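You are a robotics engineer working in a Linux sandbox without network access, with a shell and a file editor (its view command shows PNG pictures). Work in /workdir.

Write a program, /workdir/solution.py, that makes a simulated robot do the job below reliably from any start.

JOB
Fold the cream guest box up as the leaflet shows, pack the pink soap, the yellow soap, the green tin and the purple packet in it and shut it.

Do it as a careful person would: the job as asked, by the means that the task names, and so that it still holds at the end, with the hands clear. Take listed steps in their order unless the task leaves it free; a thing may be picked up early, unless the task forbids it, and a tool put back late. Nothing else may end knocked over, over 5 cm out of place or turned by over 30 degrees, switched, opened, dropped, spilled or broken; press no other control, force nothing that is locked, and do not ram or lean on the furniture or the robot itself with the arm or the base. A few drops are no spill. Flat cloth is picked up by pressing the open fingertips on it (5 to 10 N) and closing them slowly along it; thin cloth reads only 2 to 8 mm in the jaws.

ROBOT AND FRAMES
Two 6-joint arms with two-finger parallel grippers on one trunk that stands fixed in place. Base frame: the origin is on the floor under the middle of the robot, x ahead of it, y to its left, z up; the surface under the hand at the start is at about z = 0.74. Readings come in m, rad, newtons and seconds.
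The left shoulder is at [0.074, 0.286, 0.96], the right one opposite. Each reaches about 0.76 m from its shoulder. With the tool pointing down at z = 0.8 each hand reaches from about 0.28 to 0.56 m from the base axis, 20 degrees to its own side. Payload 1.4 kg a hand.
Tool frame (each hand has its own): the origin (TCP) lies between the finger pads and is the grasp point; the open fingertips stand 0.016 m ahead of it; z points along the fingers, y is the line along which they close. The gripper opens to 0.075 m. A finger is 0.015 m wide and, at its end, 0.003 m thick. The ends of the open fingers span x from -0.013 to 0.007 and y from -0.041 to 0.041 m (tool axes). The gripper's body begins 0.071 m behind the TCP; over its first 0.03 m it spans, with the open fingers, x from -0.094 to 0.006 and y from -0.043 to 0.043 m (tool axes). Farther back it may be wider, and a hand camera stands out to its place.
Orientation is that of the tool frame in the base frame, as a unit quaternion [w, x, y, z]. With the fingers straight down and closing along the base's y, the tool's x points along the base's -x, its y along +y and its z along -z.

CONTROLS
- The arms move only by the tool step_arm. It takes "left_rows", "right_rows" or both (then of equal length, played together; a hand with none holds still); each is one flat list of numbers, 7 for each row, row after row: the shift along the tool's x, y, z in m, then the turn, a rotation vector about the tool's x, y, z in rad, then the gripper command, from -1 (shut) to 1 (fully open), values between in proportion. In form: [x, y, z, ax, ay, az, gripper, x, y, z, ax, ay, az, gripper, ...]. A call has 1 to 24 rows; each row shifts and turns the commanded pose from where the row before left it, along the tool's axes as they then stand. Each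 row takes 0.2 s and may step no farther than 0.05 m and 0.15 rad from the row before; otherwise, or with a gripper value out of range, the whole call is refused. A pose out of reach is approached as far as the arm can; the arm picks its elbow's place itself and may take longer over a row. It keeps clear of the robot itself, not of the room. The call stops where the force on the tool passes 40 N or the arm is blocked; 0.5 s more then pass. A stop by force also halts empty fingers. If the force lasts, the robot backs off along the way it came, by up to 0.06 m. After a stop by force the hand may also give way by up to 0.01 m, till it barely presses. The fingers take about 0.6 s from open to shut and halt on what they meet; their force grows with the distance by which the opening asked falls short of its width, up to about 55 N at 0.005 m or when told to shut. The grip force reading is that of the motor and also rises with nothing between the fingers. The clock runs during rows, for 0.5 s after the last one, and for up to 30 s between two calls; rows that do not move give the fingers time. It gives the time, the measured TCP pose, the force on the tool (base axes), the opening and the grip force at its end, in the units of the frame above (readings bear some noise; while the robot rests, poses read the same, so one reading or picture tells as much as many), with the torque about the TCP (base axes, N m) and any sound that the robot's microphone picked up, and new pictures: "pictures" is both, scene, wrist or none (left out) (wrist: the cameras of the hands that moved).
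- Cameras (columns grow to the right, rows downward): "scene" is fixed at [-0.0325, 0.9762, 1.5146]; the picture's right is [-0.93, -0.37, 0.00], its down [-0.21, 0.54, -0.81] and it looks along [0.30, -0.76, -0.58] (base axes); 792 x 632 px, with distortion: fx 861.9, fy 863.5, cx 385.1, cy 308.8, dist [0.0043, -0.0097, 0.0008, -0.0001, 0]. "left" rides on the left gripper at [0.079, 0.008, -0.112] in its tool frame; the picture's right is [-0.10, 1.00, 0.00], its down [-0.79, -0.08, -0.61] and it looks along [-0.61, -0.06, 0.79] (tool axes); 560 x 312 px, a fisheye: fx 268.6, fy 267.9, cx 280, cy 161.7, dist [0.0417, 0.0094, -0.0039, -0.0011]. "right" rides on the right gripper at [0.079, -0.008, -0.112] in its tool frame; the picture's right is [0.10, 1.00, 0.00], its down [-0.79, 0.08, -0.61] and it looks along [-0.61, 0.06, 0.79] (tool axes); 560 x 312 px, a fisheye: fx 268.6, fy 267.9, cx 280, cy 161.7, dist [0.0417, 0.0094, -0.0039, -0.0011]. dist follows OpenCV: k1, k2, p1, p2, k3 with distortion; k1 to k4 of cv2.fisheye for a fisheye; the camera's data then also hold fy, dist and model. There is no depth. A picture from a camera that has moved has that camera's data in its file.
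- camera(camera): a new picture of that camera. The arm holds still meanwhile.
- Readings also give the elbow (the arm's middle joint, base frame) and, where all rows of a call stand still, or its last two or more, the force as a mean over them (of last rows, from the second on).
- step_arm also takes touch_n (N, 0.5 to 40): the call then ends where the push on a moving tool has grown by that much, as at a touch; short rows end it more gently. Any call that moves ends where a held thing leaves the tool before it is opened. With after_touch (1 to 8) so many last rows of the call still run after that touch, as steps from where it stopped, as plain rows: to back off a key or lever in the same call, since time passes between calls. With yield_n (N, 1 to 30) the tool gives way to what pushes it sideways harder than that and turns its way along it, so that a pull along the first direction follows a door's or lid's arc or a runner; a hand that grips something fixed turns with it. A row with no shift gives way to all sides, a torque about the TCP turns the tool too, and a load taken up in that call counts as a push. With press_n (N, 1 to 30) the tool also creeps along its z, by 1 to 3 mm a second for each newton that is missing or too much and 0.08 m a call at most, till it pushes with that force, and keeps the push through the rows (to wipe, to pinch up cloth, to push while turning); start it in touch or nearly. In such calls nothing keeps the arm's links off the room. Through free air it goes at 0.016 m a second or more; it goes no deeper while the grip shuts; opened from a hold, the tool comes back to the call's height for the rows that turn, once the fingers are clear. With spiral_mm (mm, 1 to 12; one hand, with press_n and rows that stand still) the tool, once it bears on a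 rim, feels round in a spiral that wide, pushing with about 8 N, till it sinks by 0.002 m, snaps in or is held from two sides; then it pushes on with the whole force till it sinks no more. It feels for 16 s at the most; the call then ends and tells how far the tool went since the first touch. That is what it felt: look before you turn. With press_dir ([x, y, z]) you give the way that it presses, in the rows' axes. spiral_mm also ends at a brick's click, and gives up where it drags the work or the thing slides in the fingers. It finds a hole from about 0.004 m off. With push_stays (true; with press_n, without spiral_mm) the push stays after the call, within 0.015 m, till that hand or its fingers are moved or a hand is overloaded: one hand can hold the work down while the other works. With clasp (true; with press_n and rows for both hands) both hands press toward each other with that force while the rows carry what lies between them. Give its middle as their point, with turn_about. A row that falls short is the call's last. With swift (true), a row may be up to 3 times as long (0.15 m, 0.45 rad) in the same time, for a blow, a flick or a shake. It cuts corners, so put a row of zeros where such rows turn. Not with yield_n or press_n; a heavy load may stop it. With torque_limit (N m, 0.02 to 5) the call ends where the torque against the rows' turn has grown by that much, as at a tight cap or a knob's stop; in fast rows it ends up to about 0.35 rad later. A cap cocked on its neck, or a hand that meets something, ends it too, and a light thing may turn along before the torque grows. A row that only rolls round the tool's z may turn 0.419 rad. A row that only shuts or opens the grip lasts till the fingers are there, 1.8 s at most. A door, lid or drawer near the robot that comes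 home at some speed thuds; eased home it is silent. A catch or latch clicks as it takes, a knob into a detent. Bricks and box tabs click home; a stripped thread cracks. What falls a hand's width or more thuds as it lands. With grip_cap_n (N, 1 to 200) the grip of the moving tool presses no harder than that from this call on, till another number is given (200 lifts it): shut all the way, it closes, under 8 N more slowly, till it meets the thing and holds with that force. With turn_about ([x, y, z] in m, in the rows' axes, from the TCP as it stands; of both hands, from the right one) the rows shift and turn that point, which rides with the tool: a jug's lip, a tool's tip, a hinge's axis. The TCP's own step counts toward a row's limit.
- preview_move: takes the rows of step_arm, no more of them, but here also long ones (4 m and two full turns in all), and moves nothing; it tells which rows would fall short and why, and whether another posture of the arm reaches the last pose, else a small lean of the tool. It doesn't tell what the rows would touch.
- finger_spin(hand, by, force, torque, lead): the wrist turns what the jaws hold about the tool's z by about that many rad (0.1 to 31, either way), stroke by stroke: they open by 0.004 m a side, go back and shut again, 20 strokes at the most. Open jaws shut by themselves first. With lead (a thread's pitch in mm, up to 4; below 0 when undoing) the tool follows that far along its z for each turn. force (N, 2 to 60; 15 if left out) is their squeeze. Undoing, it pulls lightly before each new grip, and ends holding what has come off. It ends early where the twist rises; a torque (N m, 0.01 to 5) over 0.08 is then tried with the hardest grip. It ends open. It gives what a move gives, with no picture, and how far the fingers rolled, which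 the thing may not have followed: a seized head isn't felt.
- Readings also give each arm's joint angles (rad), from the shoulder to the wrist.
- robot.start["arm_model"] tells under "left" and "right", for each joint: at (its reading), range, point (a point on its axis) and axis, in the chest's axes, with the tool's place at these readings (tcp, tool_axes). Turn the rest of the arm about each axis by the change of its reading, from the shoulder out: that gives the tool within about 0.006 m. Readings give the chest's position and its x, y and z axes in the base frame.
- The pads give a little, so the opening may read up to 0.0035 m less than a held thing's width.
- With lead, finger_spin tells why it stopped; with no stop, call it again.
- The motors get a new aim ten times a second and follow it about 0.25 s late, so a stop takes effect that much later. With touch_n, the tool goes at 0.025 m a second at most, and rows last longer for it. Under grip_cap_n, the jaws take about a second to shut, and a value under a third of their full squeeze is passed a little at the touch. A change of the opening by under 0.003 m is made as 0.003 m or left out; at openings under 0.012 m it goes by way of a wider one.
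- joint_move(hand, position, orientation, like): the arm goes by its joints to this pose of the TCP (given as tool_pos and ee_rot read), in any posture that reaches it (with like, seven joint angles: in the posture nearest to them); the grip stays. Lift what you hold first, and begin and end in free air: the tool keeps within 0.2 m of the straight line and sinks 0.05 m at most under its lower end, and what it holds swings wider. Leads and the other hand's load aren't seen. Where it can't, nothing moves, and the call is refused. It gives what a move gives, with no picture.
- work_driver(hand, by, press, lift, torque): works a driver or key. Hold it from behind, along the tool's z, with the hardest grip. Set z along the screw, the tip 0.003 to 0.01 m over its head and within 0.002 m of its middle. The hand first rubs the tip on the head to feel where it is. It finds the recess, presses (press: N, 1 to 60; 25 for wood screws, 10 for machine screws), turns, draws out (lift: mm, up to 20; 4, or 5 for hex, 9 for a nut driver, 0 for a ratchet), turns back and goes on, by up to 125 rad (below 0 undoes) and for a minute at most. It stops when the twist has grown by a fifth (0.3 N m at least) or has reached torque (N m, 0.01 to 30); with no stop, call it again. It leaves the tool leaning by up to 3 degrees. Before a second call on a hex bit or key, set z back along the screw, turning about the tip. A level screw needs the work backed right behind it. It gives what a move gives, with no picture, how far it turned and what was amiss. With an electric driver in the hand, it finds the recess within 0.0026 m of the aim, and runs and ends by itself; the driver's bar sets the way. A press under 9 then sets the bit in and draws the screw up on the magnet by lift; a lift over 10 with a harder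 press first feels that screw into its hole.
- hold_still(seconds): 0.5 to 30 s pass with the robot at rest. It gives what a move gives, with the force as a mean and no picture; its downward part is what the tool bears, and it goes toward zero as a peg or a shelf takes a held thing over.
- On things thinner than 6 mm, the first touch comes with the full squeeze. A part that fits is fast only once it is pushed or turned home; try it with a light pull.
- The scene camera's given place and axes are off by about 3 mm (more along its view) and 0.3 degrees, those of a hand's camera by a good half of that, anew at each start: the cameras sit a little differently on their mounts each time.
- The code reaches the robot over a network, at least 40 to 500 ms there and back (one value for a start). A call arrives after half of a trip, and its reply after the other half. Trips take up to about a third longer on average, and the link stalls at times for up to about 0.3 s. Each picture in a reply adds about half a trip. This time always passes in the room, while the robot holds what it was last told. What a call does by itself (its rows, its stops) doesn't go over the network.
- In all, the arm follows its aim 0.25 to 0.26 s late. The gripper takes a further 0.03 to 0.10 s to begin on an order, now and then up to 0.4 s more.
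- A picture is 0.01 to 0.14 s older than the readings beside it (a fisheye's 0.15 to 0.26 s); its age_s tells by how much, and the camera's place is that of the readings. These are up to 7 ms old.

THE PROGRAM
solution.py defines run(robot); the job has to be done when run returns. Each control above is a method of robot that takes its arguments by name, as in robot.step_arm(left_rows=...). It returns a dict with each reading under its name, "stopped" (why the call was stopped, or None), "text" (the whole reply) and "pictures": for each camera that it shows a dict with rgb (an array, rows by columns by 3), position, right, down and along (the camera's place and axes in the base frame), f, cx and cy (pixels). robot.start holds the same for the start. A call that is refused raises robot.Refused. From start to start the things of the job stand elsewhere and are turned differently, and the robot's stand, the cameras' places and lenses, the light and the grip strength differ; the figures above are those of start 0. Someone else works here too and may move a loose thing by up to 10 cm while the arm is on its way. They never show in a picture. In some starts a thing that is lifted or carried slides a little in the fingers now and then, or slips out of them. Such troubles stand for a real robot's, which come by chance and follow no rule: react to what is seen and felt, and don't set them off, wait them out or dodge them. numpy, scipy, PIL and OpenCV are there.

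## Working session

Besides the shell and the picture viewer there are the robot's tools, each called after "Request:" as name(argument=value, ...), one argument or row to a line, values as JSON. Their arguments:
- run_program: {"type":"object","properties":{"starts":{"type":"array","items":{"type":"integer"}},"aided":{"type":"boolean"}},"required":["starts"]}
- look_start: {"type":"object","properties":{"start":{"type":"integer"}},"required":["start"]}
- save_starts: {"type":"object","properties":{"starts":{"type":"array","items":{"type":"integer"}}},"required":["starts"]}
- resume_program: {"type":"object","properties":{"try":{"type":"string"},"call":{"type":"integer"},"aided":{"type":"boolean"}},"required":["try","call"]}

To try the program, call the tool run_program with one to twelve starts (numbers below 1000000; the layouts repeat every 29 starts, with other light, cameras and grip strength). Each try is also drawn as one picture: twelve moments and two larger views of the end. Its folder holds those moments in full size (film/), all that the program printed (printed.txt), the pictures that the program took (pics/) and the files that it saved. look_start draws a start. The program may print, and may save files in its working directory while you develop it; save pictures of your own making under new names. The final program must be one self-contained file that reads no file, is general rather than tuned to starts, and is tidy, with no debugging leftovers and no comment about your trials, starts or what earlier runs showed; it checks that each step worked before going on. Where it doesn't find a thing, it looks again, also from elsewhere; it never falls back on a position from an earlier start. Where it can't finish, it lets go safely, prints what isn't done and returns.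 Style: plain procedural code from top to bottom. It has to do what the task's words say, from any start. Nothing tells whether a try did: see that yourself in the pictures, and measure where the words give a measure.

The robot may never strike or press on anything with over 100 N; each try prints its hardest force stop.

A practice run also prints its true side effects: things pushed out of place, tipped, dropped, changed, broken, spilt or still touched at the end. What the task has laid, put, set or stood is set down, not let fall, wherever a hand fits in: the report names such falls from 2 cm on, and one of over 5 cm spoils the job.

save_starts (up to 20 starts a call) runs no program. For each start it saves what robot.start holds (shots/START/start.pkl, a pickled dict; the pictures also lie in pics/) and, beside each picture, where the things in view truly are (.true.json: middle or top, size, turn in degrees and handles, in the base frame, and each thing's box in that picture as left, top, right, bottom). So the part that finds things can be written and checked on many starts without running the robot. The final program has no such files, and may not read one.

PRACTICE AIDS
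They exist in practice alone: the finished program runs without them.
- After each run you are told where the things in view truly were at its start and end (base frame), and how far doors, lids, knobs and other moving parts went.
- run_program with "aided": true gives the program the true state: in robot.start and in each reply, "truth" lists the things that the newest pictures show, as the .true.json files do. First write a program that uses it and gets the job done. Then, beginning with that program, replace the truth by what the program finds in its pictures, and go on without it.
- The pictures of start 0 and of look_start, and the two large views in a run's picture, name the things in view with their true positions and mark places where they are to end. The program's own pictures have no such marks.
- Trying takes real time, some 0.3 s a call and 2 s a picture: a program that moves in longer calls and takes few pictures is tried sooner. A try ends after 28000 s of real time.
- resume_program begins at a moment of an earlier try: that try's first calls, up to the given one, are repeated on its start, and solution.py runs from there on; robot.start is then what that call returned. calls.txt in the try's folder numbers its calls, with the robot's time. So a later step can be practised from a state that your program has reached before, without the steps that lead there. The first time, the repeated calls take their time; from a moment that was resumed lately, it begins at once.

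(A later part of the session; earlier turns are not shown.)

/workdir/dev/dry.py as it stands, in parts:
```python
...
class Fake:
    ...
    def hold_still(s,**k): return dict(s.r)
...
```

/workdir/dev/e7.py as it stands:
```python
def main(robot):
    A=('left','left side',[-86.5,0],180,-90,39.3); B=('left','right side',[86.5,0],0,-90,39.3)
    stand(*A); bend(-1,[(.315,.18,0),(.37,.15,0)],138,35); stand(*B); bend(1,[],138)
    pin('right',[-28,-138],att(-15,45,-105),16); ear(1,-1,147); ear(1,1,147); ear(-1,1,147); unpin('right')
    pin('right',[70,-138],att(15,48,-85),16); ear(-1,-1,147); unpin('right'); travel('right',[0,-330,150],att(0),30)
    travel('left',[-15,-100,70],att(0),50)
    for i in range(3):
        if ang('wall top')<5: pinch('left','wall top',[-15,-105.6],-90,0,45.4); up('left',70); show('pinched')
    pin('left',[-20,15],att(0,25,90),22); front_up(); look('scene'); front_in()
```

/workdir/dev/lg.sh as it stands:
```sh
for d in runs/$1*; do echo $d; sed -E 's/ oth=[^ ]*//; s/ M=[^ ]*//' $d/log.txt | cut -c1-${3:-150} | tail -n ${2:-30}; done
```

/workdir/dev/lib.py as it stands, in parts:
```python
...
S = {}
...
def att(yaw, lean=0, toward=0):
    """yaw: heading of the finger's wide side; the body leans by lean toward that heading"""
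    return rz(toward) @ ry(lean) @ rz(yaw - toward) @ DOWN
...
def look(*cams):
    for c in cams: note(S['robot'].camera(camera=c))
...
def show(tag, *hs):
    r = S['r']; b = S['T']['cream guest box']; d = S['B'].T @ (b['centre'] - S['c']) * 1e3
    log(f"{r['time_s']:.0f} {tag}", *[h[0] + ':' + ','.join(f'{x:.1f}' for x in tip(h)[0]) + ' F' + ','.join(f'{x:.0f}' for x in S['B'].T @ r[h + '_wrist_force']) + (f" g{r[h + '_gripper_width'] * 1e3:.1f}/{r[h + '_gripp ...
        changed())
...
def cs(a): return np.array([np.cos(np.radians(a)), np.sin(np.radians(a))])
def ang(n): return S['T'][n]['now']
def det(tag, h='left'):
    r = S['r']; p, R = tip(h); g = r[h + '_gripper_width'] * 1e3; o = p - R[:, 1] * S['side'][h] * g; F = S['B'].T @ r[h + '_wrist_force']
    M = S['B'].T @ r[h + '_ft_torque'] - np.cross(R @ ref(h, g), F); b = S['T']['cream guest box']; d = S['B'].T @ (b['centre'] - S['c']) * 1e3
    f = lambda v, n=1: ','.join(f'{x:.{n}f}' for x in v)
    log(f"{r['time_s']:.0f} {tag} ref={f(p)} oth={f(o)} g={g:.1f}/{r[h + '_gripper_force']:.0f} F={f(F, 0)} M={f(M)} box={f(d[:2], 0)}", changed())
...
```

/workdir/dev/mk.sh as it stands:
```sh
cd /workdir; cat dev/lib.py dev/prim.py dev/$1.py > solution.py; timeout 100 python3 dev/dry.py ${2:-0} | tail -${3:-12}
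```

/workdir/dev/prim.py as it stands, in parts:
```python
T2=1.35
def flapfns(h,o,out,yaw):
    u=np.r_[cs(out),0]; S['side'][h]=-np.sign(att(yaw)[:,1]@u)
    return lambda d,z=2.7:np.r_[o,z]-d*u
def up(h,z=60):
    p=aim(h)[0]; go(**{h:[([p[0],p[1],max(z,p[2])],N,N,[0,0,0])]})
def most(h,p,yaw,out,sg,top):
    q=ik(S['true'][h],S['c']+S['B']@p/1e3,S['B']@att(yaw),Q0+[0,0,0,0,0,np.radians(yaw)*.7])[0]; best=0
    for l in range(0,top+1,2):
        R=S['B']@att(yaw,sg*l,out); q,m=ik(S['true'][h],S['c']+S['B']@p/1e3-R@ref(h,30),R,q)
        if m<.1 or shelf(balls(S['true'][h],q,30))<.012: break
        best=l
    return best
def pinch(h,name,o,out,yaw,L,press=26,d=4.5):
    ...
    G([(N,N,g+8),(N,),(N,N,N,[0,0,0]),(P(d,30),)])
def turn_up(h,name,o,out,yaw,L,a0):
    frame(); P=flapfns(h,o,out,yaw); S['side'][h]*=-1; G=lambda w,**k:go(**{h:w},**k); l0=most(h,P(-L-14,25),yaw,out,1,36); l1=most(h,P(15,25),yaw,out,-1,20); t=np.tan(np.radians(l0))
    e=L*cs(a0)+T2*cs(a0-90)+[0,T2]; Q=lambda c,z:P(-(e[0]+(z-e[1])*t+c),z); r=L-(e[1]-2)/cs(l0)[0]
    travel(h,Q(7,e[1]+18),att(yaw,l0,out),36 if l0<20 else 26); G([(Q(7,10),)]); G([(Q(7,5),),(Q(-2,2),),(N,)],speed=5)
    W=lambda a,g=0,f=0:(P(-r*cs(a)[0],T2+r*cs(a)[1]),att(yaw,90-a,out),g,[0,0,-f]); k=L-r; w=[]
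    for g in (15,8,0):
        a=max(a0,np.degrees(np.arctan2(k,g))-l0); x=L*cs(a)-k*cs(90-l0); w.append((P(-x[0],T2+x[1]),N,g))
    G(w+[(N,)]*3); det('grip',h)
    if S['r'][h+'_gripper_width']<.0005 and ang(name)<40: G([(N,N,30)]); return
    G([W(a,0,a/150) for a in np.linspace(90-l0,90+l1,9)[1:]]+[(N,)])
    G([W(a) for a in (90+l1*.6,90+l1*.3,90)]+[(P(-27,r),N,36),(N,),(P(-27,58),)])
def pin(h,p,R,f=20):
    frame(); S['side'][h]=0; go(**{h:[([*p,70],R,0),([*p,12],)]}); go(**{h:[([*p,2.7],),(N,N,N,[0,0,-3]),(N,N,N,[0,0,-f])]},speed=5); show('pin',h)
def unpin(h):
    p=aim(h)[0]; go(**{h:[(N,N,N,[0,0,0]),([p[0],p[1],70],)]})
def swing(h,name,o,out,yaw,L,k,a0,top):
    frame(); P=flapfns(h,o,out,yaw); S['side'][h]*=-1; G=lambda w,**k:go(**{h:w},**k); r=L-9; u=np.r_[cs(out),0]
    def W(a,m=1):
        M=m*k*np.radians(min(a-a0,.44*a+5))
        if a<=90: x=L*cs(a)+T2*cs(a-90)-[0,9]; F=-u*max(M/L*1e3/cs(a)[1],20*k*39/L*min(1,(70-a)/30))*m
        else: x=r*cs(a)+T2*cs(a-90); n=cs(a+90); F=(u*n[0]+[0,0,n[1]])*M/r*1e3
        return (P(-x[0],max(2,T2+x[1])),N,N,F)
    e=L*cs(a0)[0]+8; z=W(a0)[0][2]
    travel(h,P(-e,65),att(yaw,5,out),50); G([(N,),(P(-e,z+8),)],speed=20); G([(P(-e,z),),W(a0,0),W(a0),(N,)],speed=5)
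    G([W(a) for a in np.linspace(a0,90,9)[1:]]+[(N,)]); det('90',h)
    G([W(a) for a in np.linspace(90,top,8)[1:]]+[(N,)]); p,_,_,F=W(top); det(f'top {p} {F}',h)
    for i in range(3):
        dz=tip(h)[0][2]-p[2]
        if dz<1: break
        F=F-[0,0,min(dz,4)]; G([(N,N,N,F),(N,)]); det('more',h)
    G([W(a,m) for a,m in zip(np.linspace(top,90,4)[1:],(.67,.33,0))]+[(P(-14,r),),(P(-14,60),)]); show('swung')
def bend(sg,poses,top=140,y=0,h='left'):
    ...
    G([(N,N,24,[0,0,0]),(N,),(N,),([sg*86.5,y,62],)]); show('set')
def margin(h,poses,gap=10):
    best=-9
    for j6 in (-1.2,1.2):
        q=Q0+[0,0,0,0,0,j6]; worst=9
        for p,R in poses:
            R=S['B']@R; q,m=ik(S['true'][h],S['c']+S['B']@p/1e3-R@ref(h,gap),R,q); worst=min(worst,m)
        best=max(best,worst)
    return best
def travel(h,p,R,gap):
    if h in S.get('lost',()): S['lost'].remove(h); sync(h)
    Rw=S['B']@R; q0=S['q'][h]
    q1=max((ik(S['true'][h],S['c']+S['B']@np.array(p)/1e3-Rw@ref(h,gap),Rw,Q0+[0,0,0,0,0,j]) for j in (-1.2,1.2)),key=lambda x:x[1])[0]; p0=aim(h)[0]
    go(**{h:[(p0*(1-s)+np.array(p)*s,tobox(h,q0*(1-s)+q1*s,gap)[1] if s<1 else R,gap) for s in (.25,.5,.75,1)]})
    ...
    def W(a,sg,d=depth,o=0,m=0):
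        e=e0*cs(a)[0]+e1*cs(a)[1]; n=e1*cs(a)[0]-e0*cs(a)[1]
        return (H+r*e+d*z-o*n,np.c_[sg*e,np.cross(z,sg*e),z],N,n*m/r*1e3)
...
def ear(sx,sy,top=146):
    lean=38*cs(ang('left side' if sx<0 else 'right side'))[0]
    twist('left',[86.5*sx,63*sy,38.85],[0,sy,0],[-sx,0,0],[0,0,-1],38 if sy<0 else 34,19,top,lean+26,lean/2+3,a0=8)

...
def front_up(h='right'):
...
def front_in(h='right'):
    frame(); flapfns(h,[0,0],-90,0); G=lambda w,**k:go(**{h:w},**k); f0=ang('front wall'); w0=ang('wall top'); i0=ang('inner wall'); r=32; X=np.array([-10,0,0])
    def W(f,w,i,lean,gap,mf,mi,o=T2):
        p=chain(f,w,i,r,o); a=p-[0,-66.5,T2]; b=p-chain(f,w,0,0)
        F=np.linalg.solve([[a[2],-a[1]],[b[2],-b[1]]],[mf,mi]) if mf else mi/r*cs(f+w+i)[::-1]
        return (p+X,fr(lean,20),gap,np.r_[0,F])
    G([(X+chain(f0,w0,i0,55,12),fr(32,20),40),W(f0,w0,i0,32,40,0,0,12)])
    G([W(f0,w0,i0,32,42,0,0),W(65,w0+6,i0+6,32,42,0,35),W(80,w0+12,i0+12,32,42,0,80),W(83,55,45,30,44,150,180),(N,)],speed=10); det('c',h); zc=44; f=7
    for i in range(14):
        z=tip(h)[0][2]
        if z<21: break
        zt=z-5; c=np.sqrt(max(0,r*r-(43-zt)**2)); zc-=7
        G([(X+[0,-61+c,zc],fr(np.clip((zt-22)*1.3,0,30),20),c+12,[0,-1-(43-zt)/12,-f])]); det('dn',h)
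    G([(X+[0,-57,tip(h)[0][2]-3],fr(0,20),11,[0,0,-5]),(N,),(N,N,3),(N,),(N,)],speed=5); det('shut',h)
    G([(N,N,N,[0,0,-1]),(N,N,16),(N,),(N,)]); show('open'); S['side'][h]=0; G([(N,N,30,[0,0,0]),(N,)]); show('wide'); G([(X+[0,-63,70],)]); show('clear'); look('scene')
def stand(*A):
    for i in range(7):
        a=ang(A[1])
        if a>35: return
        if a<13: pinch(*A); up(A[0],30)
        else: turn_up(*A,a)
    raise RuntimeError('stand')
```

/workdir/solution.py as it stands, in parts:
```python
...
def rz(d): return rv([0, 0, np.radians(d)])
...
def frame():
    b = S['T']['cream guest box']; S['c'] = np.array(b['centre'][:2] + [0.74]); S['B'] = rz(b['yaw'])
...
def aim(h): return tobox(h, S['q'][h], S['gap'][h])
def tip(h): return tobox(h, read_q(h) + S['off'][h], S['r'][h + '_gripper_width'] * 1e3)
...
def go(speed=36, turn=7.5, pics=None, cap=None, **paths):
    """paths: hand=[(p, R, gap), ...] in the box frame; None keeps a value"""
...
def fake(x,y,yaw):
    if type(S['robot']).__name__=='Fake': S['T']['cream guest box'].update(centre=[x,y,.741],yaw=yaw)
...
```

```bash
cd /workdir
python3 - <<'E'
s=open('dev/prim.py').read()
s=s.replace("def turn_up(h,name,o,out,yaw,L,a0):","def turn_up(h,name,o,out,yaw,L,a0,top=148,press=22):")
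s=s.replace("l1=most(h,P(15,25),yaw,out,-1,20)","l1=most(h,P(15,25),yaw,out,-1,26)")
old=s[s.index("    G([W(a,0,a/150) for a in np.linspace(90-l0,90+l1,9)[1:]]"):s.index("def pin(")]
new='''    u=np.r_[cs(out),0]; l2=most(h,P(25,15),yaw,out,1,16)
    def V(a,l,g,f,dip):
        x=r*cs(a)+T2*cs(a-90); return (P(-x[0],T2+x[1]),att(yaw,l,out),g,-f*(u*cs(dip)[0]+[0,0,cs(dip)[1]]))
    G([V(a,90-a,0,2.5,a-60) for a in np.linspace(90-l0,90+l1,7)[1:]]+[(N,)]); det(f'rolled {r:.0f} {l0} {l1} {l2}',h)
    G([V(122,-l1*.7,10,5.5,58),V(130,-l1*.2,18,6,62),V(135,l2,24,7,66),(N,)]); det('open',h)
    G([V(142,l2,24,14,70),V(top,l2,24,press,72),(N,)]); det(f'over {V(top,0,0,0,0)[0]}',h); S['robot'].hold_still(seconds=14)
    G([V(135,l2,24,5,66),V(115,0,24,2,50),V(92,0,24,0,30),(P(-12,r),),(P(-12,60),)]); show('set')
'''
s=s.replace(old,new)
open('dev/prim.py','w').write(s)
open('dev/e7.py','w').write('''def main(robot):
    A=('left','left side',[-86.5,0],180,-90,39.3); B=('left','right side',[86.5,0],0,-90,39.3)
    travel('left',[0,50,120],att(-90),50)
    pin('right',[-28,-138],att(-15,45,-105),16); stand(*B); ear(1,-1,147); ear(1,1,147); unpin('right')
    travel('left',[-50,50,120],att(-90),50)
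    pin('right',[70,-138],att(15,48,-85),16); stand(*A); ear(-1,1,147); ear(-1,-1,147); unpin('right'); travel('right',[0,-330,150],att(0),30)
    travel('left',[-15,-100,70],att(0),50)
    for i in range(3):
        if ang('wall top')<5: pinch('left','wall top',[-15,-105.6],-90,0,45.4); up('left',70); show('pinched')
    pin('left',[-20,15],att(0,25,90),22); front_up(); look('scene'); front_in()
''')
E
sh dev/mk.sh e7 6; sh dev/mk.sh e7 0
```

```text
LIMIT left [77.  0. 62.] -9 [ 24.  69.  34.  82.  86. -59.]
LIMIT left [ 87.1 -25.4  62. ] -9 [ 25.  69.  35.  79.  87. -14.]
LIMIT left [ 87.6 -50.8  63.9] -9 [24. 69. 35. 79. 87. 28.]
LIMIT left [ 88.2 -76.3  65.9] -9 [24. 68. 35. 80. 87. 71.]
LIMIT left [  88.7 -101.7   67.8] -9 [ 26.  72.  26.  85.  87. 116.]
LIMIT left [ 48.6 -66.3  67.8] -0.03 [27. 77. 17. 90. 87. 40.]
q [array([ 14.,  49., 108.,  26.,  75.,  21.]), array([40., 52., 58., 60., 93., 33.])] apart 100
q [array([ 14.,  49., 108.,  26.,  75.,  21.]), array([ 46.,  45.,  75.,  43., 100.,  37.])] apart 76
calls 79 time 197
LIMIT left [ 88.2 -76.3  65.9] -0.04 [31. 68. 35. 79. 90. 58.]
call 20 arms,shelfL,shelfR,tableL,tableR [ 38.1 206.3   7.1 116.8  31.2] [array([  88.7, -101.7,   67.8]), array([ -28. , -138. ,    2.7])]
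call 21 arms,shelfL,shelfR,tableL,tableR [ 31.8 228.8   7.1  76.3  31.2] [array([  81.2, -100.6,   19.8]), array([ -28. , -138. ,    2.7])]
call 22 arms,shelfL,shelfR,tableL,tableR [ 26.1 154.5   7.1  76.3  31.2] [array([ 65.8, -31.1,  19.8]), array([ -28. , -138. ,    2.7])]
call 23 arms,shelfL,shelfR,tableL,tableR [ 76.4 157.6   7.1  76.3  31.2] [array([ 48.6, -66.3,  67.8]), array([ -28. , -138. ,    2.7])]
call 24 arms,shelfL,shelfR,tableL,tableR [110.  180.7   7.1 124.3  31.2] [array([89.3, 97.7, 67.8]), array([ -28. , -138. ,    2.7])]
call 25 arms,shelfL,shelfR,tableL,tableR [182.2 259.7   7.1  76.3  31.2] [array([81.8, 96.7, 19.8]), array([ -28. , -138. ,    2.7])]
call 26 arms,shelfL,shelfR,tableL,tableR [141.7 181.    7.1  76.3  31.2] [array([68. , 34.5, 19.9]), array([ -28. , -138. ,    2.7])]
call 27 arms,shelfL,shelfR,tableL,tableR [145.  180.9   7.1  76.3  31.2] [array([52.6, 66. , 67.8]), array([ -28. , -138. ,    2.7])]
q [array([ 17.,  49., 107.,  28.,  75.,   3.]), array([43., 44., 73., 62., 97., 54.])] apart 87
q [array([ 17.,  49., 107.,  28.,  75.,   3.]), array([ 49.,  43.,  79.,  52., 106.,  59.])] apart 44
calls 79 time 198
```

```bash
cd /workdir
python3 - <<'E'
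s=open('dev/prim.py').read(); o=open('runs/047_start6/solution.py').read()
s=s[:s.index('def turn_up(')]+o[o.index('def turn_up('):o.index('def pin(')]+s[s.index('def pin('):]
s=s[:s.index('def swing(')]+'''def bend(sg,pose,then=None,y=0,h='left',top=148,press=22):
    frame(); S['side'][h]=0; G=lambda w,**k:go(**{h:w},**k); r=27; out=90-90*sg; yaw=-90; e=39*cs(ang('left side' if sg<0 else 'right side'))[0]
    W=lambda a,g=0,f=1:([sg*(86.5+r*cs(a)[0]),y,T2+r*cs(a)[1]],att(-90,90-a,out),g,[0,0,-f])
    travel(h,[sg*(86.5+e/2+3),y,62],att(-90),e+30); G([(N,),([sg*(86.5+e/2+3),y,r-3],),W(90,8,0),(N,),W(90,0,0),(N,),(N,),(N,)],speed=12); det('hold',h)
    def slide(x,y_,yaw):
        p,R=aim(h); c0,B0=S['c'],S['B']; y0=np.degrees(np.arctan2(B0[1,0],B0[0,0])); t=B0.T@(np.array([x,y_,.74])-c0)*1e3
        G([(t*s+rz((yaw-y0)*s)@p+[0,0,7*(s<1)],rz((yaw-y0)*s)@R,N,[0,0,0]) for s in (0,.25,.5,.75,.999,.999,1,1)],speed=20); S['c']=np.array([x,y_,.74]); S['B']=rz(yaw); fake(x,y_,yaw)
    if pose: slide(*pose)
    if then: then()
    frame(); r=min(32,tip(h)[0][2]-T2); P=flapfns(h,[sg*86.5,y],out,yaw); S['side'][h]*=-1; l1=most(h,P(15,25),yaw,out,-1,26)
    u=np.r_[cs(out),0]; l2=most(h,P(25,15),yaw,out,1,16)
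    def V(a,l,g,f,dip):
        x=r*cs(a)+T2*cs(a-90); return (P(-x[0],T2+x[1]),att(yaw,l,out),g,-f*(u*cs(dip)[0]+[0,0,cs(dip)[1]]))
    G([V(a,90-a,0,3,a-60) for a in np.linspace(90,90+l1,4)]+[(N,)]); det(f'rolled {r:.0f} {l1} {l2}',h)
    G([V(122,-l1*.7,10,5.5,58),V(130,-l1*.2,18,6,62),V(135,l2,24,7,66),(N,)]); det('open',h)
    G([V(142,l2,24,14,70),V(top,l2,24,press,72),(N,)]); det(f'over {V(top,0,0,0,0)[0]}',h); S['robot'].hold_still(seconds=14)
    G([V(135,l2,24,5,66),V(115,0,24,2,50),V(92,0,24,0,30),(P(-12,r),),(P(-12,60),)]); show('set')
'''+s[s.index('def margin('):]
open('dev/prim.py','w').write(s)
open('dev/e7.py','w').write('''def main(robot):
    A=('left','left side',[-86.5,0],180,-90,39.3); B=('left','right side',[86.5,0],0,-90,39.3)
    stand(*A); bend(-1,(.37,.145,0),lambda:pin('right',[70,-138],att(15,48,-85),16)); ear(-1,1,147); ear(-1,-1,147); unpin('right')
    stand(*B); bend(1,(.37,.145,0),lambda:pin('right',[-28,-138],att(-15,45,-105),16)); ear(1,-1,147); ear(1,1,147); unpin('right')
    travel('right',[0,-330,150],att(0),30)
    travel('left',[-15,-100,70],att(0),50)
    for i in range(3):
        if ang('wall top')<5: pinch('left','wall top',[-15,-105.6],-90,0,45.4); up('left',70); show('pinched')
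    pin('left',[-20,15],att(0,25,90),22); front_up(); look('scene'); front_in()
''')
E
sh dev/mk.sh e7 6
```

```text
q [array([  9.,  44., 116.,  24.,  74.,   8.]), array([48., 50., 62., 60., 95., 47.])] apart 88
q [array([  9.,  44., 116.,  24.,  74.,   8.]), array([ 53.,  47.,  71.,  48., 104.,  52.])] apart 51
calls 87 time 218
```

Request:
run_program(
  starts=[6,0],
  aided=true,
)

```text
start 6: the program ran to its end; ended at 293 s after 100 calls; force stops 0; side effects: guest box is still touched; picture: runs/048_start6/film.png
truly, at the start (base frame, m): cream guest box middle [0.41, 0.105, 0.741], turned 7.0 degrees; pink soap middle [0.299, -0.165, 0.756], turned -81.0 degrees; cream guest box inside top [0.409, 0.107, 0.743], turned 7.0 degrees; yellow soap middle [0.313, -0.248, 0.756], turned -81.0 degrees; green tin middle [0.374, -0.153, 0.755], turned -81.0 degrees; purple packet middle [0.388, -0.236, 0.756], turned -81.0 degrees; cream guest box left side middle [0.304, 0.093, 0.741], turned to 0.0 degrees (shut 90.0, open 0.0); cream guest box left front ear middle [0.315, 0.006, 0.741], turned to -0.0 degrees (shut 90.0, open 0.0); cream guest box left back ear middle [0.294, 0.178, 0.741], turned to 0.0 degrees (shut 90.0, open 0.0); cream guest box front wall middle [0.42, 0.02, 0.741], turned to -0.0 degrees (shut 90.0, open 0.0); cream guest box wall top middle [0.422, -0.003, 0.741], turned to -0.0 degrees (shut 90.0, open 0.0); cream guest box inner wall middle [0.425, -0.025, 0.741], turned to 0.0 degrees (shut 90.0, open 0.0); cream guest box back wall middle [0.399, 0.191, 0.741], turned to -0.0 degrees (shut 90.0, open 0.0); cherry wood tray middle [0.343, -0.2, 0.746], turned -81.0 degrees; cream guest box left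 lid wing middle [0.294, 0.262, 0.741], turned to 0.0 degrees (shut 90.0, open 0.0); cream guest box lid middle [0.39, 0.271, 0.741], turned to 0.0 degrees (shut 90.0, open 0.0)
truly, at the end (base frame, m): cream guest box middle [0.365, 0.146, 0.741], turned 0.0 degrees; pink soap middle [0.299, -0.165, 0.756], turned -81.0 degrees; cream guest box inside top [0.365, 0.148, 0.743], turned 0.0 degrees; yellow soap middle [0.313, -0.248, 0.756], turned -81.0 degrees; green tin middle [0.374, -0.153, 0.755], turned -81.0 degrees; purple packet middle [0.388, -0.236, 0.756], turned -81.0 degrees; cream guest box inner wall middle [0.366, 0.065, 0.784], turned to 5.6 degrees (shut 90.0, open 0.0); cream guest box back wall middle [0.365, 0.232, 0.741], turned to 0.0 degrees (shut 90.0, open 0.0); cream guest box wall top middle [0.366, 0.05, 0.768], turned to 91.0 degrees (shut 90.0, open 0.0); cream guest box left side middle [0.278, 0.145, 0.761], turned to 87.7 degrees (shut 90.0, open 0.0); cream guest box front wall middle [0.366, 0.063, 0.753], turned to 36.8 degrees (shut 90.0, open 0.0); cream guest box left back ear middle [0.265, 0.227, 0.76], turned to -34.0 degrees (shut 90.0, open 0.0); cream guest box right side middle [0.453, 0.146, 0.761], turned to 86.2 degrees (shut 90.0, open 0.0); cream guest box left front ear middle [0.265, 0.062, 0.76], turned to -34.1 degrees (shut 90.0, open 0.0); cream guest box right front ear middle [0.47, 0.065, 0.76], turned to -41.4 degrees (shut 90.0, open 0.0); cream guest box lid middle [0.365, 0.313, 0.741], turned to -0.0 degrees (shut 90.0, open 0.0)
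truly, parts that move: cream guest box left side turns from 90 (shut) to 0 (open) degrees: 0 at the start, 0 to 159.6 on the way, 87.7 at the end; cream guest box left front ear turns from 90 (shut) to 0 (open) degrees: -0 at the start, -68.6 to -0 on the way, -34.1 at the end; cream guest box left back ear turns from 90 (shut) to 0 (open) degrees: 0 at the start, -69.1 to 0 on the way, -34 at the end; cream guest box front wall turns from 90 (shut) to 0 (open) degrees: -0 at the start, -1.9 to 72.2 on the way, 36.8 at the end; cream guest box wall top turns from 90 (shut) to 0 (open) degrees: -0 at the start, -0.6 to 159.2 on the way, 91 at the end; cream guest box inner wall turns from 90 (shut) to 0 (open) degrees: 0 at the start, -1.4 to 17.1 on the way, 5.6 at the end; cream guest box back wall turns from 90 (shut) to 0 (open) degrees: -0 at the start, -0 to 9.1 on the way, 0 at the end; cream guest box left lid wing turns from 90 (shut) to 0 (open) degrees: 0 at the start, 0 to 0 on the way, 0 at the end

start 0: the program ran to its end; ended at 324 s after 96 calls; force stops 0; side effects: guest box is still touched; guest box front is still touched; guest box roll is still touched; guest box inner is still touched; picture: runs/048_start0/film.png
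truly, at the start (base frame, m): cream guest box middle [0.377, 0.099, 0.741], turned -10.0 degrees; pink soap middle [0.31, -0.202, 0.756], turned -114.0 degrees; cream guest box inside top [0.377, 0.101, 0.743], turned -10.0 degrees; yellow soap middle [0.277, -0.279, 0.756], turned -114.0 degrees; green tin middle [0.38, -0.232, 0.755], turned -114.0 degrees; purple packet middle [0.346, -0.309, 0.756], turned -114.0 degrees; cream guest box left front ear middle [0.257, 0.032, 0.741], turned to -0.0 degrees (shut 90.0, open 0.0); cream guest box left side middle [0.272, 0.118, 0.741], turned to 0.0 degrees (shut 90.0, open 0.0); cream guest box front wall middle [0.362, 0.014, 0.741], turned to -0.0 degrees (shut 90.0, open 0.0); cream guest box wall top middle [0.358, -0.008, 0.741], turned to -0.0 degrees (shut 90.0, open 0.0); cream guest box inner wall middle [0.354, -0.03, 0.741], turned to 0.0 degrees (shut 90.0, open 0.0); cherry wood tray middle [0.328, -0.256, 0.746], turned -114.0 degrees; cream guest box left back ear middle [0.287, 0.202, 0.741], turned to 0.0 degrees (shut 90.0, open 0.0); cream guest box back wall middle [0.392, 0.184, 0.741], turned to -0.0 degrees (shut 90.0, open 0.0); cream guest box right front ear middle [0.466, -0.005, 0.741], turned to -0.0 degrees (shut 90.0, open 0.0); cream guest box right side middle [0.481, 0.081, 0.741], turned to 0.0 degrees (shut 90.0, open 0.0)
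truly, at the end (base frame, m): cream guest box middle [0.364, 0.145, 0.742], turned 1.0 degrees; pink soap middle [0.31, -0.202, 0.756], turned -114.0 degrees; cream guest box inside top [0.364, 0.147, 0.743], turned 1.0 degrees; yellow soap middle [0.277, -0.279, 0.756], turned -114.0 degrees; green tin middle [0.38, -0.232, 0.755], turned -114.0 degrees; purple packet middle [0.346, -0.309, 0.756], turned -114.0 degrees; cream guest box front wall middle [0.365, 0.077, 0.762], turned to 86.6 degrees (shut 90.0, open 0.0); cream guest box wall top middle [0.365, 0.076, 0.785], turned to 3.3 degrees (shut 90.0, open 0.0); cream guest box inner wall middle [0.365, 0.08, 0.807], turned to 9.0 degrees (shut 90.0, open 0.0); cream guest box back wall middle [0.363, 0.231, 0.742], turned to 0.3 degrees (shut 90.0, open 0.0); cream guest box left side middle [0.276, 0.144, 0.761], turned to 84.5 degrees (shut 90.0, open 0.0); cream guest box left front ear middle [0.257, 0.067, 0.76], turned to -57.2 degrees (shut 90.0, open 0.0); cream guest box left back ear middle [0.26, 0.224, 0.759], turned to -40.1 degrees (shut 90.0, open 0.0); cream guest box right side middle [0.453, 0.147, 0.762], turned to 82.7 degrees (shut 90.0, open 0.0); cream guest box right back ear middle [0.467, 0.226, 0.759], turned to -43.0 degrees (shut 90.0, open 0.0); cream guest box right front ear middle [0.474, 0.069, 0.759], turned to -54.1 degrees (shut 90.0, open 0.0)
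truly, parts that move: cream guest box left front ear turns from 90 (shut) to 0 (open) degrees: -0 at the start, -73 to -0 on the way, -57.2 at the end; cream guest box left side turns from 90 (shut) to 0 (open) degrees: 0 at the start, 0 to 160.8 on the way, 84.5 at the end; cream guest box front wall turns from 90 (shut) to 0 (open) degrees: -0 at the start, -1.7 to 86.8 on the way, 86.6 at the end; cream guest box wall top turns from 90 (shut) to 0 (open) degrees: -0 at the start, -2.1 to 44.6 on the way, 3.3 at the end; cream guest box inner wall turns from 90 (shut) to 0 (open) degrees: 0 at the start, -2.3 to 89.9 on the way, 9 at the end; cream guest box left back ear turns from 90 (shut) to 0 (open) degrees: 0 at the start, -73.5 to 0 on the way, -40.1 at the end; cream guest box back wall turns from 90 (shut) to 0 (open) degrees: -0 at the start, -0.2 to 8.9 on the way, 0.3 at the end; cream guest box right front ear turns from 90 (shut) to 0 (open) degrees: -0 at the start, -76.3 to 0.1 on the way, -54.1 at the end
```

```bash
cd /workdir && sh dev/lg.sh 048 48 140
```

```text
runs/048_start0
14 lift 34 ref=-82.0,-0.0,5.4 g=41.5/7 F=-5,2,25 box=-1,-0 LS=43
27 grip ref=-90.7,-0.3,31.3 g=2.6/19 F=-0,1,0 box=6,-1 LS=70
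37 hold ref=-75.8,-1.5,32.6 g=2.0/55 F=1,-1,1 box=13,-5 LS=88
46 pin r:70.0,-137.7,5.5 F-0,-2,19 FW=-2
49 rolled 31 26 16 ref=-75.1,3.1,29.9 g=2.0/55 F=-4,2,2 box=0,0 LS=116 FW=-0
52 open ref=-67.1,2.5,21.8 g=22.3/0 F=-1,-0,6 box=0,0 LS=136
54 over [-61.1  -0.   18.8] ref=-65.0,2.1,19.1 g=25.2/0 F=-8,1,23 box=0,0 LS=143 lfe=-10 lbe=-11
71 set LS=96 lfe=-40 lbe=-40
86 top ref=-68.6,35.6,18.4 g=0.0/38 F=2,-1,0 box=0,0 
114 top ref=-65.8,-29.6,18.9 g=0.0/43 F=-0,-1,-0 box=0,0 
146 lift 34 ref=77.4,0.0,2.6 g=41.0/4 F=2,-1,25 box=-2,-10 RS=43
158 grip ref=88.3,2.0,27.6 g=2.9/11 F=2,-1,0 box=-4,2 RS=80
169 hold ref=83.3,0.2,35.0 g=2.0/55 F=-1,1,0 box=-6,-2 RS=86
177 pin r:-27.5,-139.7,3.6 F-0,-4,21 RS=88
180 rolled 32 26 16 ref=73.4,0.9,32.9 g=2.0/55 F=1,1,3 box=0,0 RS=116
183 open ref=64.6,0.7,23.3 g=25.2/0 F=1,0,5 box=0,0 RS=137 rfe=-3 rbe=-3
185 over [60.1  0.  19.5] ref=60.6,1.8,20.8 g=25.2/0 F=7,-1,20 box=0,0 RS=143 rfe=-12 rbe=-12
202 set RS=97 rfe=-42 rbe=-43
217 top ref=64.3,-29.6,16.1 g=0.0/40 F=1,-2,0 box=0,0 RS=88
245 top ref=66.3,35.0,17.8 g=0.0/42 F=-1,0,0 box=0,0 RS=82
280 lift 34 ref=-14.8,-98.5,4.5 g=46.6/5 F=-0,-1,26 box=0,1 WT=27 IW=19
285 pinched WT=10 IW=6
290 pin l:-20.1,17.0,4.1 F-0,1,28 
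296 under 32 ref=0.7,-142.1,2.3 g=27.0/0 F=-2,-1,1 box=0,0 
299 grip ref=0.5,-127.2,26.9 g=2.2/35 F=0,-1,-1 box=0,0 FW=10 WT=22 IW=17
301 wt ref=0.0,-118.1,34.4 g=2.4/35 F=-1,-3,1 box=0,0 WT=39 IW=22
304 rolled ref=-0.3,-108.8,27.1 g=2.2/35 F=0,-1,18 box=0,0 FW=-0 WT=17 IW=85
307 up ref=-1.5,-82.2,66.7 g=2.4/35 F=-0,-5,-1 box=0,0 lfe=-44 FW=70 WT=12 IW=10
311 let go LS=94 lfe=-40 FW=34 WT=18 IW=36
318 c ref=-9.9,-47.3,32.9 g=43.3/1 F=1,-1,5 box=0,0 LS=91 lfe=-45 FW=75 WT=45 IW=90
320 dn ref=-25.1,-67.3,5.0 g=40.1/0 F=-2,-3,1 box=0,0 lfe=-40 FW=37 WT=20 IW=49
   !! ['stopped in row 13 (right hand): the held thing left the tool; the commanded pose is now the measured one']
ERR stopped
runs/048_start6
12 lift 34 ref=-81.9,1.1,5.4 g=41.4/6 F=-3,2,25 box=-1,0 LS=43
23 grip ref=-100.0,-1.2,27.4 g=2.5/27 F=-0,0,0 box=8,-2 LS=48
32 hold ref=-83.7,1.5,31.1 g=3.2/51 F=-1,1,5 box=20,-1 LS=60
40 pin r:68.5,-138.2,3.7 F1,-1,20 LS=84
43 rolled 32 26 16 ref=-72.5,2.8,34.0 g=1.8/51 F=-2,1,4 box=0,0 LS=115
46 open ref=-66.3,2.8,22.1 g=24.8/0 F=-1,-1,4 box=0,0 LS=135
47 over [-60.1  -0.   19.5] ref=-63.8,2.3,19.6 g=24.8/0 F=-6,1,21 box=0,0 LS=142 lfe=-9 lbe=-10
64 set LS=94 lfe=-34 lbe=-34
78 top ref=-67.7,36.0,19.5 g=0.0/39 F=2,-1,-0 box=0,0 
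104 top ref=-66.7,-30.8,19.1 g=0.0/39 F=1,0,-1 box=0,0 
133 lift 34 ref=80.9,-0.4,5.0 g=40.7/2 F=3,-1,24 box=-1,-11 RS=43
143 grip ref=88.1,2.2,30.0 g=3.6/17 F=2,-1,1 box=-9,3 RS=75
152 hold ref=77.1,1.9,31.6 g=2.9/32 F=1,-1,4 box=-17,1 RS=80
159 pin r:-28.4,-139.2,3.0 F0,-3,20 RS=89 FW=-2
162 rolled 32 26 16 ref=74.8,0.7,29.9 g=2.2/50 F=2,-0,2 box=0,0 RS=116 FW=-0
164 open ref=65.9,-0.5,22.7 g=24.8/1 F=2,0,5 box=0,0 RS=136 rfe=-2 rbe=-2
166 over [60.5  0.  19.2] ref=61.4,0.7,20.4 g=24.8/0 F=4,0,21 box=0,0 RS=143 rfe=-11 rbe=-11
183 set RS=96 rfe=-41 rbe=-42
196 top ref=64.8,-29.7,18.4 g=0.0/39 F=1,-1,-1 box=0,0 RS=90
222 top ref=67.8,35.9,19.8 g=0.0/36 F=2,0,-0 box=0,0 RS=86
254 lift 34 ref=-15.6,-97.9,3.5 g=46.1/1 F=-1,-2,24 box=0,3 WT=30 IW=14
258 pinched box [0 3 2] 0.0 0 WT=11 IW=1
263 pin l:-18.9,17.1,4.1 F0,1,25 
268 under 36 ref=1.5,-144.7,2.6 g=27.0/0 F=-1,-2,1 box=0,0 
270 grip ref=0.2,-131.1,29.2 g=2.2/51 F=2,-1,-0 box=0,0 FW=7 WT=27 IW=14
271 wt ref=0.1,-118.9,37.8 g=2.2/51 F=-5,-5,2 box=0,0 FW=9 WT=48 IW=17
273 rolled ref=0.1,-103.9,40.2 g=2.2/51 F=-1,-3,1 box=0,0 WT=74
276 up ref=-1.3,-79.9,72.0 g=2.2/51 F=-2,-5,-2 box=0,0 LS=92 lfe=-44 FW=72 WT=20 IW=-1
278 let go LS=90 lfe=-34 FW=34 WT=36 IW=6
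284 c ref=-12.0,-48.7,28.8 g=43.2/1 F=0,-0,2 box=0,0 LS=88 FW=60 WT=124 IW=13
286 dn ref=-13.0,-62.3,14.2 g=37.4/1 F=1,-0,2 box=0,0 FW=39 WT=154
289 shut ref=-13.6,-71.0,23.6 g=15.5/46 F=-3,-7,14 box=0,0 FW=62 WT=159 IW=2
291 open FW=64 WT=154 IW=7
292 wide FW=56 WT=146
293 clear FW=37 WT=92 IW=6
```

```bash
cd /workdir
sed -i 's/top=148,press=22/top=145,press=14/; s/V(142,l2,24,14,70)/V(140,l2,24,10,70)/; s/if S\[.key.\]!=.41 else/if S["key"]==.41 else/; s/\[0,-1-(43-zt)\/12,-f\]/[0,-2-(43-zt)\/12,-f]/' dev/prim.py; sh dev/mk.sh e7 6
```

```text
q [array([  9.,  44., 116.,  24.,  74.,   8.]), array([48., 50., 62., 60., 95., 47.])] apart 88
q [array([  9.,  44., 116.,  24.,  74.,   8.]), array([ 53.,  47.,  71.,  48., 104.,  52.])] apart 51
calls 87 time 219
```

Request:
run_program(
  starts=[6,0],
  aided=true,
)

```text
start 6: the program ran to its end; ended at 296 s after 102 calls; force stops 0; side effects: guest box is still touched; guest box front is still touched; guest box inner is still touched; picture: runs/049_start6/film.png
truly, at the start (base frame, m): cream guest box middle [0.41, 0.105, 0.741], turned 7.0 degrees; pink soap middle [0.299, -0.165, 0.756], turned -81.0 degrees; cream guest box inside top [0.409, 0.107, 0.743], turned 7.0 degrees; yellow soap middle [0.313, -0.248, 0.756], turned -81.0 degrees; green tin middle [0.374, -0.153, 0.755], turned -81.0 degrees; purple packet middle [0.388, -0.236, 0.756], turned -81.0 degrees; cream guest box left side middle [0.304, 0.093, 0.741], turned to 0.0 degrees (shut 90.0, open 0.0); cream guest box left front ear middle [0.315, 0.006, 0.741], turned to -0.0 degrees (shut 90.0, open 0.0); cream guest box left back ear middle [0.294, 0.178, 0.741], turned to 0.0 degrees (shut 90.0, open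 0.0); cream guest box front wall middle [0.42, 0.02, 0.741], turned to -0.0 degrees (shut 90.0, open 0.0); cream guest box wall top middle [0.422, -0.003, 0.741], turned to -0.0 degrees (shut 90.0, open 0.0); cream guest box inner wall middle [0.425, -0.025, 0.741], turned to 0.0 degrees (shut 90.0, open 0.0); cream guest box back wall middle [0.399, 0.191, 0.741], turned to -0.0 degrees (shut 90.0, open 0.0); cherry wood tray middle [0.343, -0.2, 0.746], turned -81.0 degrees; cream guest box left lid wing middle [0.294, 0.262, 0.741], turned to 0.0 degrees (shut 90.0, open 0.0); cream guest box lid middle [0.39, 0.271, 0.741], turned to 0.0 degrees (shut 90.0, open 0.0)
truly, at the end (base frame, m): cream guest box middle [0.366, 0.144, 0.748], turned -2.0 degrees; pink soap middle [0.299, -0.165, 0.756], turned -81.0 degrees; cream guest box inside top [0.366, 0.146, 0.749], turned -2.0 degrees; yellow soap middle [0.313, -0.248, 0.756], turned -81.0 degrees; green tin middle [0.374, -0.153, 0.755], turned -81.0 degrees; purple packet middle [0.388, -0.236, 0.756], turned -81.0 degrees; cream guest box inner wall middle [0.364, 0.095, 0.786], turned to 100.7 degrees (shut 90.0, open 0.0); cream guest box wall top middle [0.364, 0.079, 0.797], turned to 34.8 degrees (shut 90.0, open 0.0); cream guest box front wall middle [0.363, 0.078, 0.774], turned to 83.1 degrees (shut 90.0, open 0.0); cream guest box left front ear middle [0.301, 0.085, 0.775], turned to 88.7 degrees (shut 90.0, open 0.0); cream guest box left back ear middle [0.303, 0.213, 0.762], turned to 86.8 degrees (shut 90.0, open 0.0); cream guest box back wall middle [0.369, 0.23, 0.741], turned to 5.8 degrees (shut 90.0, open 0.0); cream guest box left side middle [0.278, 0.149, 0.768], turned to 87.4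 degrees (shut 90.0, open 0.0); cream guest box right front ear middle [0.427, 0.081, 0.775], turned to 88.8 degrees (shut 90.0, open 0.0); cream guest box right back ear middle [0.433, 0.209, 0.762], turned to 85.3 degrees (shut 90.0, open 0.0); cream guest box right side middle [0.453, 0.144, 0.768], turned to 87.5 degrees (shut 90.0, open 0.0)
truly, parts that move: cream guest box left side turns from 90 (shut) to 0 (open) degrees: 0 at the start, 0 to 142.2 on the way, 87.4 at the end; cream guest box left front ear turns from 90 (shut) to 0 (open) degrees: -0 at the start, -12.6 to 146.4 on the way, 88.7 at the end; cream guest box left back ear turns from 90 (shut) to 0 (open) degrees: 0 at the start, -13 to 146.3 on the way, 86.8 at the end; cream guest box front wall turns from 90 (shut) to 0 (open) degrees: -0 at the start, -3.1 to 90.5 on the way, 83.1 at the end; cream guest box wall top turns from 90 (shut) to 0 (open) degrees: -0 at the start, -0.5 to 68.3 on the way, 34.8 at the end; cream guest box inner wall turns from 90 (shut) to 0 (open) degrees: 0 at the start, -0.6 to 111.7 on the way, 100.7 at the end; cream guest box back wall turns from 90 (shut) to 0 (open) degrees: -0 at the start, -0.1 to 8.8 on the way, 5.8 at the end; cream guest box left lid wing turns from 90 (shut) to 0 (open) degrees: 0 at the start, 0 to 0 on the way, 0 at the end

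start 0: the program ran to its end; ended at 330 s after 102 calls; force stops 0; side effects: guest box is still touched; picture: runs/049_start0/film.png
truly, at the start (base frame, m): cream guest box middle [0.377, 0.099, 0.741], turned -10.0 degrees; pink soap middle [0.31, -0.202, 0.756], turned -114.0 degrees; cream guest box inside top [0.377, 0.101, 0.743], turned -10.0 degrees; yellow soap middle [0.277, -0.279, 0.756], turned -114.0 degrees; green tin middle [0.38, -0.232, 0.755], turned -114.0 degrees; purple packet middle [0.346, -0.309, 0.756], turned -114.0 degrees; cream guest box left front ear middle [0.257, 0.032, 0.741], turned to -0.0 degrees (shut 90.0, open 0.0); cream guest box left side middle [0.272, 0.118, 0.741], turned to 0.0 degrees (shut 90.0, open 0.0); cream guest box front wall middle [0.362, 0.014, 0.741], turned to -0.0 degrees (shut 90.0, open 0.0); cream guest box wall top middle [0.358, -0.008, 0.741], turned to -0.0 degrees (shut 90.0, open 0.0); cream guest box inner wall middle [0.354, -0.03, 0.741], turned to 0.0 degrees (shut 90.0, open 0.0); cherry wood tray middle [0.328, -0.256, 0.746], turned -114.0 degrees; cream guest box left back ear middle [0.287, 0.202, 0.741], turned to 0.0 degrees (shut 90.0, open 0.0); cream guest box back wall middle [0.392, 0.184, 0.741], turned to -0.0 degrees (shut 90.0, open 0.0); cream guest box right front ear middle [0.466, -0.005, 0.741], turned to -0.0 degrees (shut 90.0, open 0.0); cream guest box right side middle [0.481, 0.081, 0.741], turned to 0.0 degrees (shut 90.0, open 0.0)
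truly, at the end (base frame, m): cream guest box middle [0.368, 0.148, 0.741], turned -1.0 degrees; pink soap middle [0.31, -0.202, 0.756], turned -114.0 degrees; cream guest box inside top [0.368, 0.149, 0.743], turned -1.0 degrees; yellow soap middle [0.277, -0.279, 0.756], turned -114.0 degrees; green tin middle [0.38, -0.232, 0.755], turned -114.0 degrees; purple packet middle [0.346, -0.309, 0.756], turned -114.0 degrees; cream guest box inner wall middle [0.367, 0.076, 0.784], turned to 57.0 degrees (shut 90.0, open 0.0); cream guest box left back ear middle [0.304, 0.214, 0.762], turned to 86.7 degrees (shut 90.0, open 0.0); cream guest box wall top middle [0.366, 0.057, 0.775], turned to 54.0 degrees (shut 90.0, open 0.0); cream guest box back wall middle [0.37, 0.234, 0.742], turned to 0.0 degrees (shut 90.0, open 0.0); cream guest box left side middle [0.281, 0.15, 0.761], turned to 87.4 degrees (shut 90.0, open 0.0); cream guest box front wall middle [0.366, 0.069, 0.757], turned to 50.7 degrees (shut 90.0, open 0.0); cream guest box left front ear middle [0.304, 0.085, 0.762], turned to 87.6 degrees (shut 90.0, open 0.0); cream guest box right back ear middle [0.435, 0.213, 0.762], turned to 80.4 degrees (shut 90.0, open 0.0); cream guest box right front ear middle [0.43, 0.081, 0.762], turned to 84.0 degrees (shut 90.0, open 0.0); cream guest box right side middle [0.456, 0.146, 0.761], turned to 86.6 degrees (shut 90.0, open 0.0)
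truly, parts that move: cream guest box left front ear turns from 90 (shut) to 0 (open) degrees: -0 at the start, -22.9 to 147 on the way, 87.6 at the end; cream guest box left side turns from 90 (shut) to 0 (open) degrees: 0 at the start, 0 to 146.1 on the way, 87.4 at the end; cream guest box front wall turns from 90 (shut) to 0 (open) degrees: -0 at the start, -2.6 to 90.1 on the way, 50.7 at the end; cream guest box wall top turns from 90 (shut) to 0 (open) degrees: -0 at the start, -2.1 to 98 on the way, 54 at the end; cream guest box inner wall turns from 90 (shut) to 0 (open) degrees: 0 at the start, -2.3 to 111.1 on the way, 57 at the end; cream guest box left back ear turns from 90 (shut) to 0 (open) degrees: 0 at the start, -23.4 to 146.4 on the way, 86.7 at the end; cream guest box back wall turns from 90 (shut) to 0 (open) degrees: -0 at the start, -0.3 to 0.6 on the way, 0 at the end; cream guest box right front ear turns from 90 (shut) to 0 (open) degrees: -0 at the start, -20.4 to 135.1 on the way, 84 at the end
```

```bash
cd /workdir && sh dev/lg.sh 049 60 140 | grep -v -E ' (grip|hold|pin|rolled 3|open ref|lift)'
```

```text
runs/049_start0
54 over [-61.1  -0.   20.8] ref=-65.4,2.5,20.0 g=25.3/0 F=-5,2,14 box=0,0 LS=140 lfe=-6 lbe=-6
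72 set LS=87 lfe=-10 lbe=-10
87 top ref=-65.9,32.1,18.8 g=2.0/55 F=2,-2,0 box=0,0 LS=89 lbe=146 FW=-2
115 top ref=-66.7,-33.4,19.3 g=2.0/55 F=-2,-0,0 box=0,0 lfe=147 lbe=87
184 over [62.3  0.  20. ] ref=64.7,-1.5,20.6 g=22.3/0 F=5,-1,13 box=0,0 RS=140 rfe=-7 rbe=-7
202 set RS=86 rfe=-8 rbe=-8
217 top ref=66.9,-40.9,17.8 g=2.4/54 F=0,-4,2 box=10,1 RS=91 rfe=134 FW=-3
246 top ref=53.2,41.7,18.5 g=2.6/55 F=1,2,3 box=-7,2 RS=88 rfe=80 rbe=135 FW=0
298 under 32 ref=1.0,-141.8,1.9 g=27.4/0 F=-1,-2,1 box=0,0 
303 wt ref=0.6,-117.4,34.0 g=2.6/22 F=-2,-3,1 box=0,0 FW=12 WT=39 IW=22
305 rolled ref=0.6,-104.4,37.0 g=2.6/21 F=-1,-2,1 box=0,0 WT=67
307 up ref=-0.9,-78.9,66.7 g=2.6/21 F=1,-5,-1 box=0,0 RS=83 rfe=86 FW=72 WT=18 IW=1
311 let go rfe=80 FW=35 WT=33 IW=9
317 c ref=-8.6,-40.3,39.0 g=43.5/1 F=0,0,6 box=0,0 RS=88 rfe=89 FW=83 WT=87 IW=21
319 dn ref=-8.2,-42.0,30.8 g=43.5/3 F=-1,-1,7 box=0,0 LS=90 RS=90 lfe=89 FW=85 WT=90 IW=33
320 dn ref=-8.5,-46.6,21.2 g=40.8/2 F=-2,-2,6 box=0,0 FW=88 WT=98 IW=47
322 dn ref=-7.2,-51.8,17.3 g=29.4/2 F=-1,-1,6 box=0,0 IW=58
324 shut ref=-10.2,-59.8,16.0 g=8.8/20 F=2,-2,6 box=0,0 FW=90 WT=69 IW=111
326 open FW=88 WT=75 IW=92
328 wide FW=86 WT=73 IW=77
329 clear LS=87 RS=87 lfe=88 rfe=84 FW=51 WT=54 IW=57
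runs/049_start6
46 over [-61.1  -0.   20.8] ref=-65.3,3.1,20.3 g=25.2/0 F=-5,1,12 box=0,1 LS=139 lfe=-4 lbe=-5
63 set LS=85 lfe=-1 lbe=-1
77 top ref=-65.5,32.1,19.3 g=2.2/52 F=0,-2,-1 box=0,0 LS=89 lbe=146 FW=-3 IW=2
103 top ref=-64.6,-35.0,20.0 g=2.2/50 F=1,-3,0 box=1,0 lfe=146 lbe=87
165 over [61.1  0.  20.8] ref=63.2,3.0,22.2 g=24.8/1 F=5,-1,12 box=0,0 RS=141 rfe=-8 rbe=-8
182 set RS=87 rfe=-10 rbe=-10
196 top ref=66.5,-39.1,18.9 g=2.5/51 F=1,-2,0 box=5,0 RS=91 rfe=138 FW=-3
222 top ref=63.9,33.0,18.9 g=2.2/51 F=0,-1,-1 box=-1,1 rfe=82 rbe=143 FW=-1
268 under 36 ref=0.3,-145.0,2.6 g=27.4/0 F=-1,-1,1 box=0,0 
271 wt ref=-0.7,-119.0,37.4 g=2.5/18 F=-2,-3,2 box=0,0 FW=10 WT=48 IW=14
274 rolled ref=-0.7,-107.7,29.7 g=2.2/51 F=-2,-2,19 box=0,0 FW=-0 WT=36 IW=66
277 up ref=-2.1,-81.7,70.1 g=2.2/51 F=-1,-5,-3 box=0,0 RS=85 rfe=87 FW=72 WT=14 IW=5
280 let go rfe=82 FW=34 WT=26 IW=25
286 c ref=-10.1,-42.3,36.3 g=42.8/1 F=0,1,5 box=0,0 lfe=88 rfe=88 FW=84 WT=61 IW=60
287 dn ref=-10.5,-45.1,28.5 g=42.8/1 F=0,2,6 box=0,0 FW=86 WT=67 IW=68
288 dn ref=-8.8,-49.0,24.2 g=37.4/1 F=-1,-1,6 box=0,0 IW=78
289 dn ref=-9.7,-50.7,16.9 g=33.5/1 F=1,1,4 box=0,0 RS=86 FW=88 IW=89
292 shut ref=-13.2,-61.0,5.3 g=8.6/39 F=-1,-2,4 box=0,0 LS=88 RS=88 FW=90 WT=68 IW=112
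293 open FW=89 WT=62 IW=107
294 wide FW=86 WT=55 IW=91
296 clear box [ 0 -1  8] -2.0 6 FW=83 WT=35 IW=101 BW=6
```

```bash
cd /workdir
tail -n 22 runs/049_start0/calls.txt | cut -c1-100 | tr '\n' ';'
```

```text
81 289.3 s step_arm;82 291.8 s step_arm;83 294.4 s step_arm;84 296.2 s step_arm;85 298.3 s step_arm;86 300.5 s step_arm;87 302.6 s step_arm;88 304.6 s step_arm;89 307.3 s step_arm;90 309.1 s step_arm;91 310.9 s step_arm;92 311.4 s camera;93 313.7 s step_arm;94 317.4 s step_arm;95 319.2 s step_arm;96 320.4 s step_arm;97 321.9 s step_arm;98 324.4 s step_arm;99 326.2 s step_arm;100 327.6 s step_arm;101 328.9 s step_arm;102 329.4 s camera;
```

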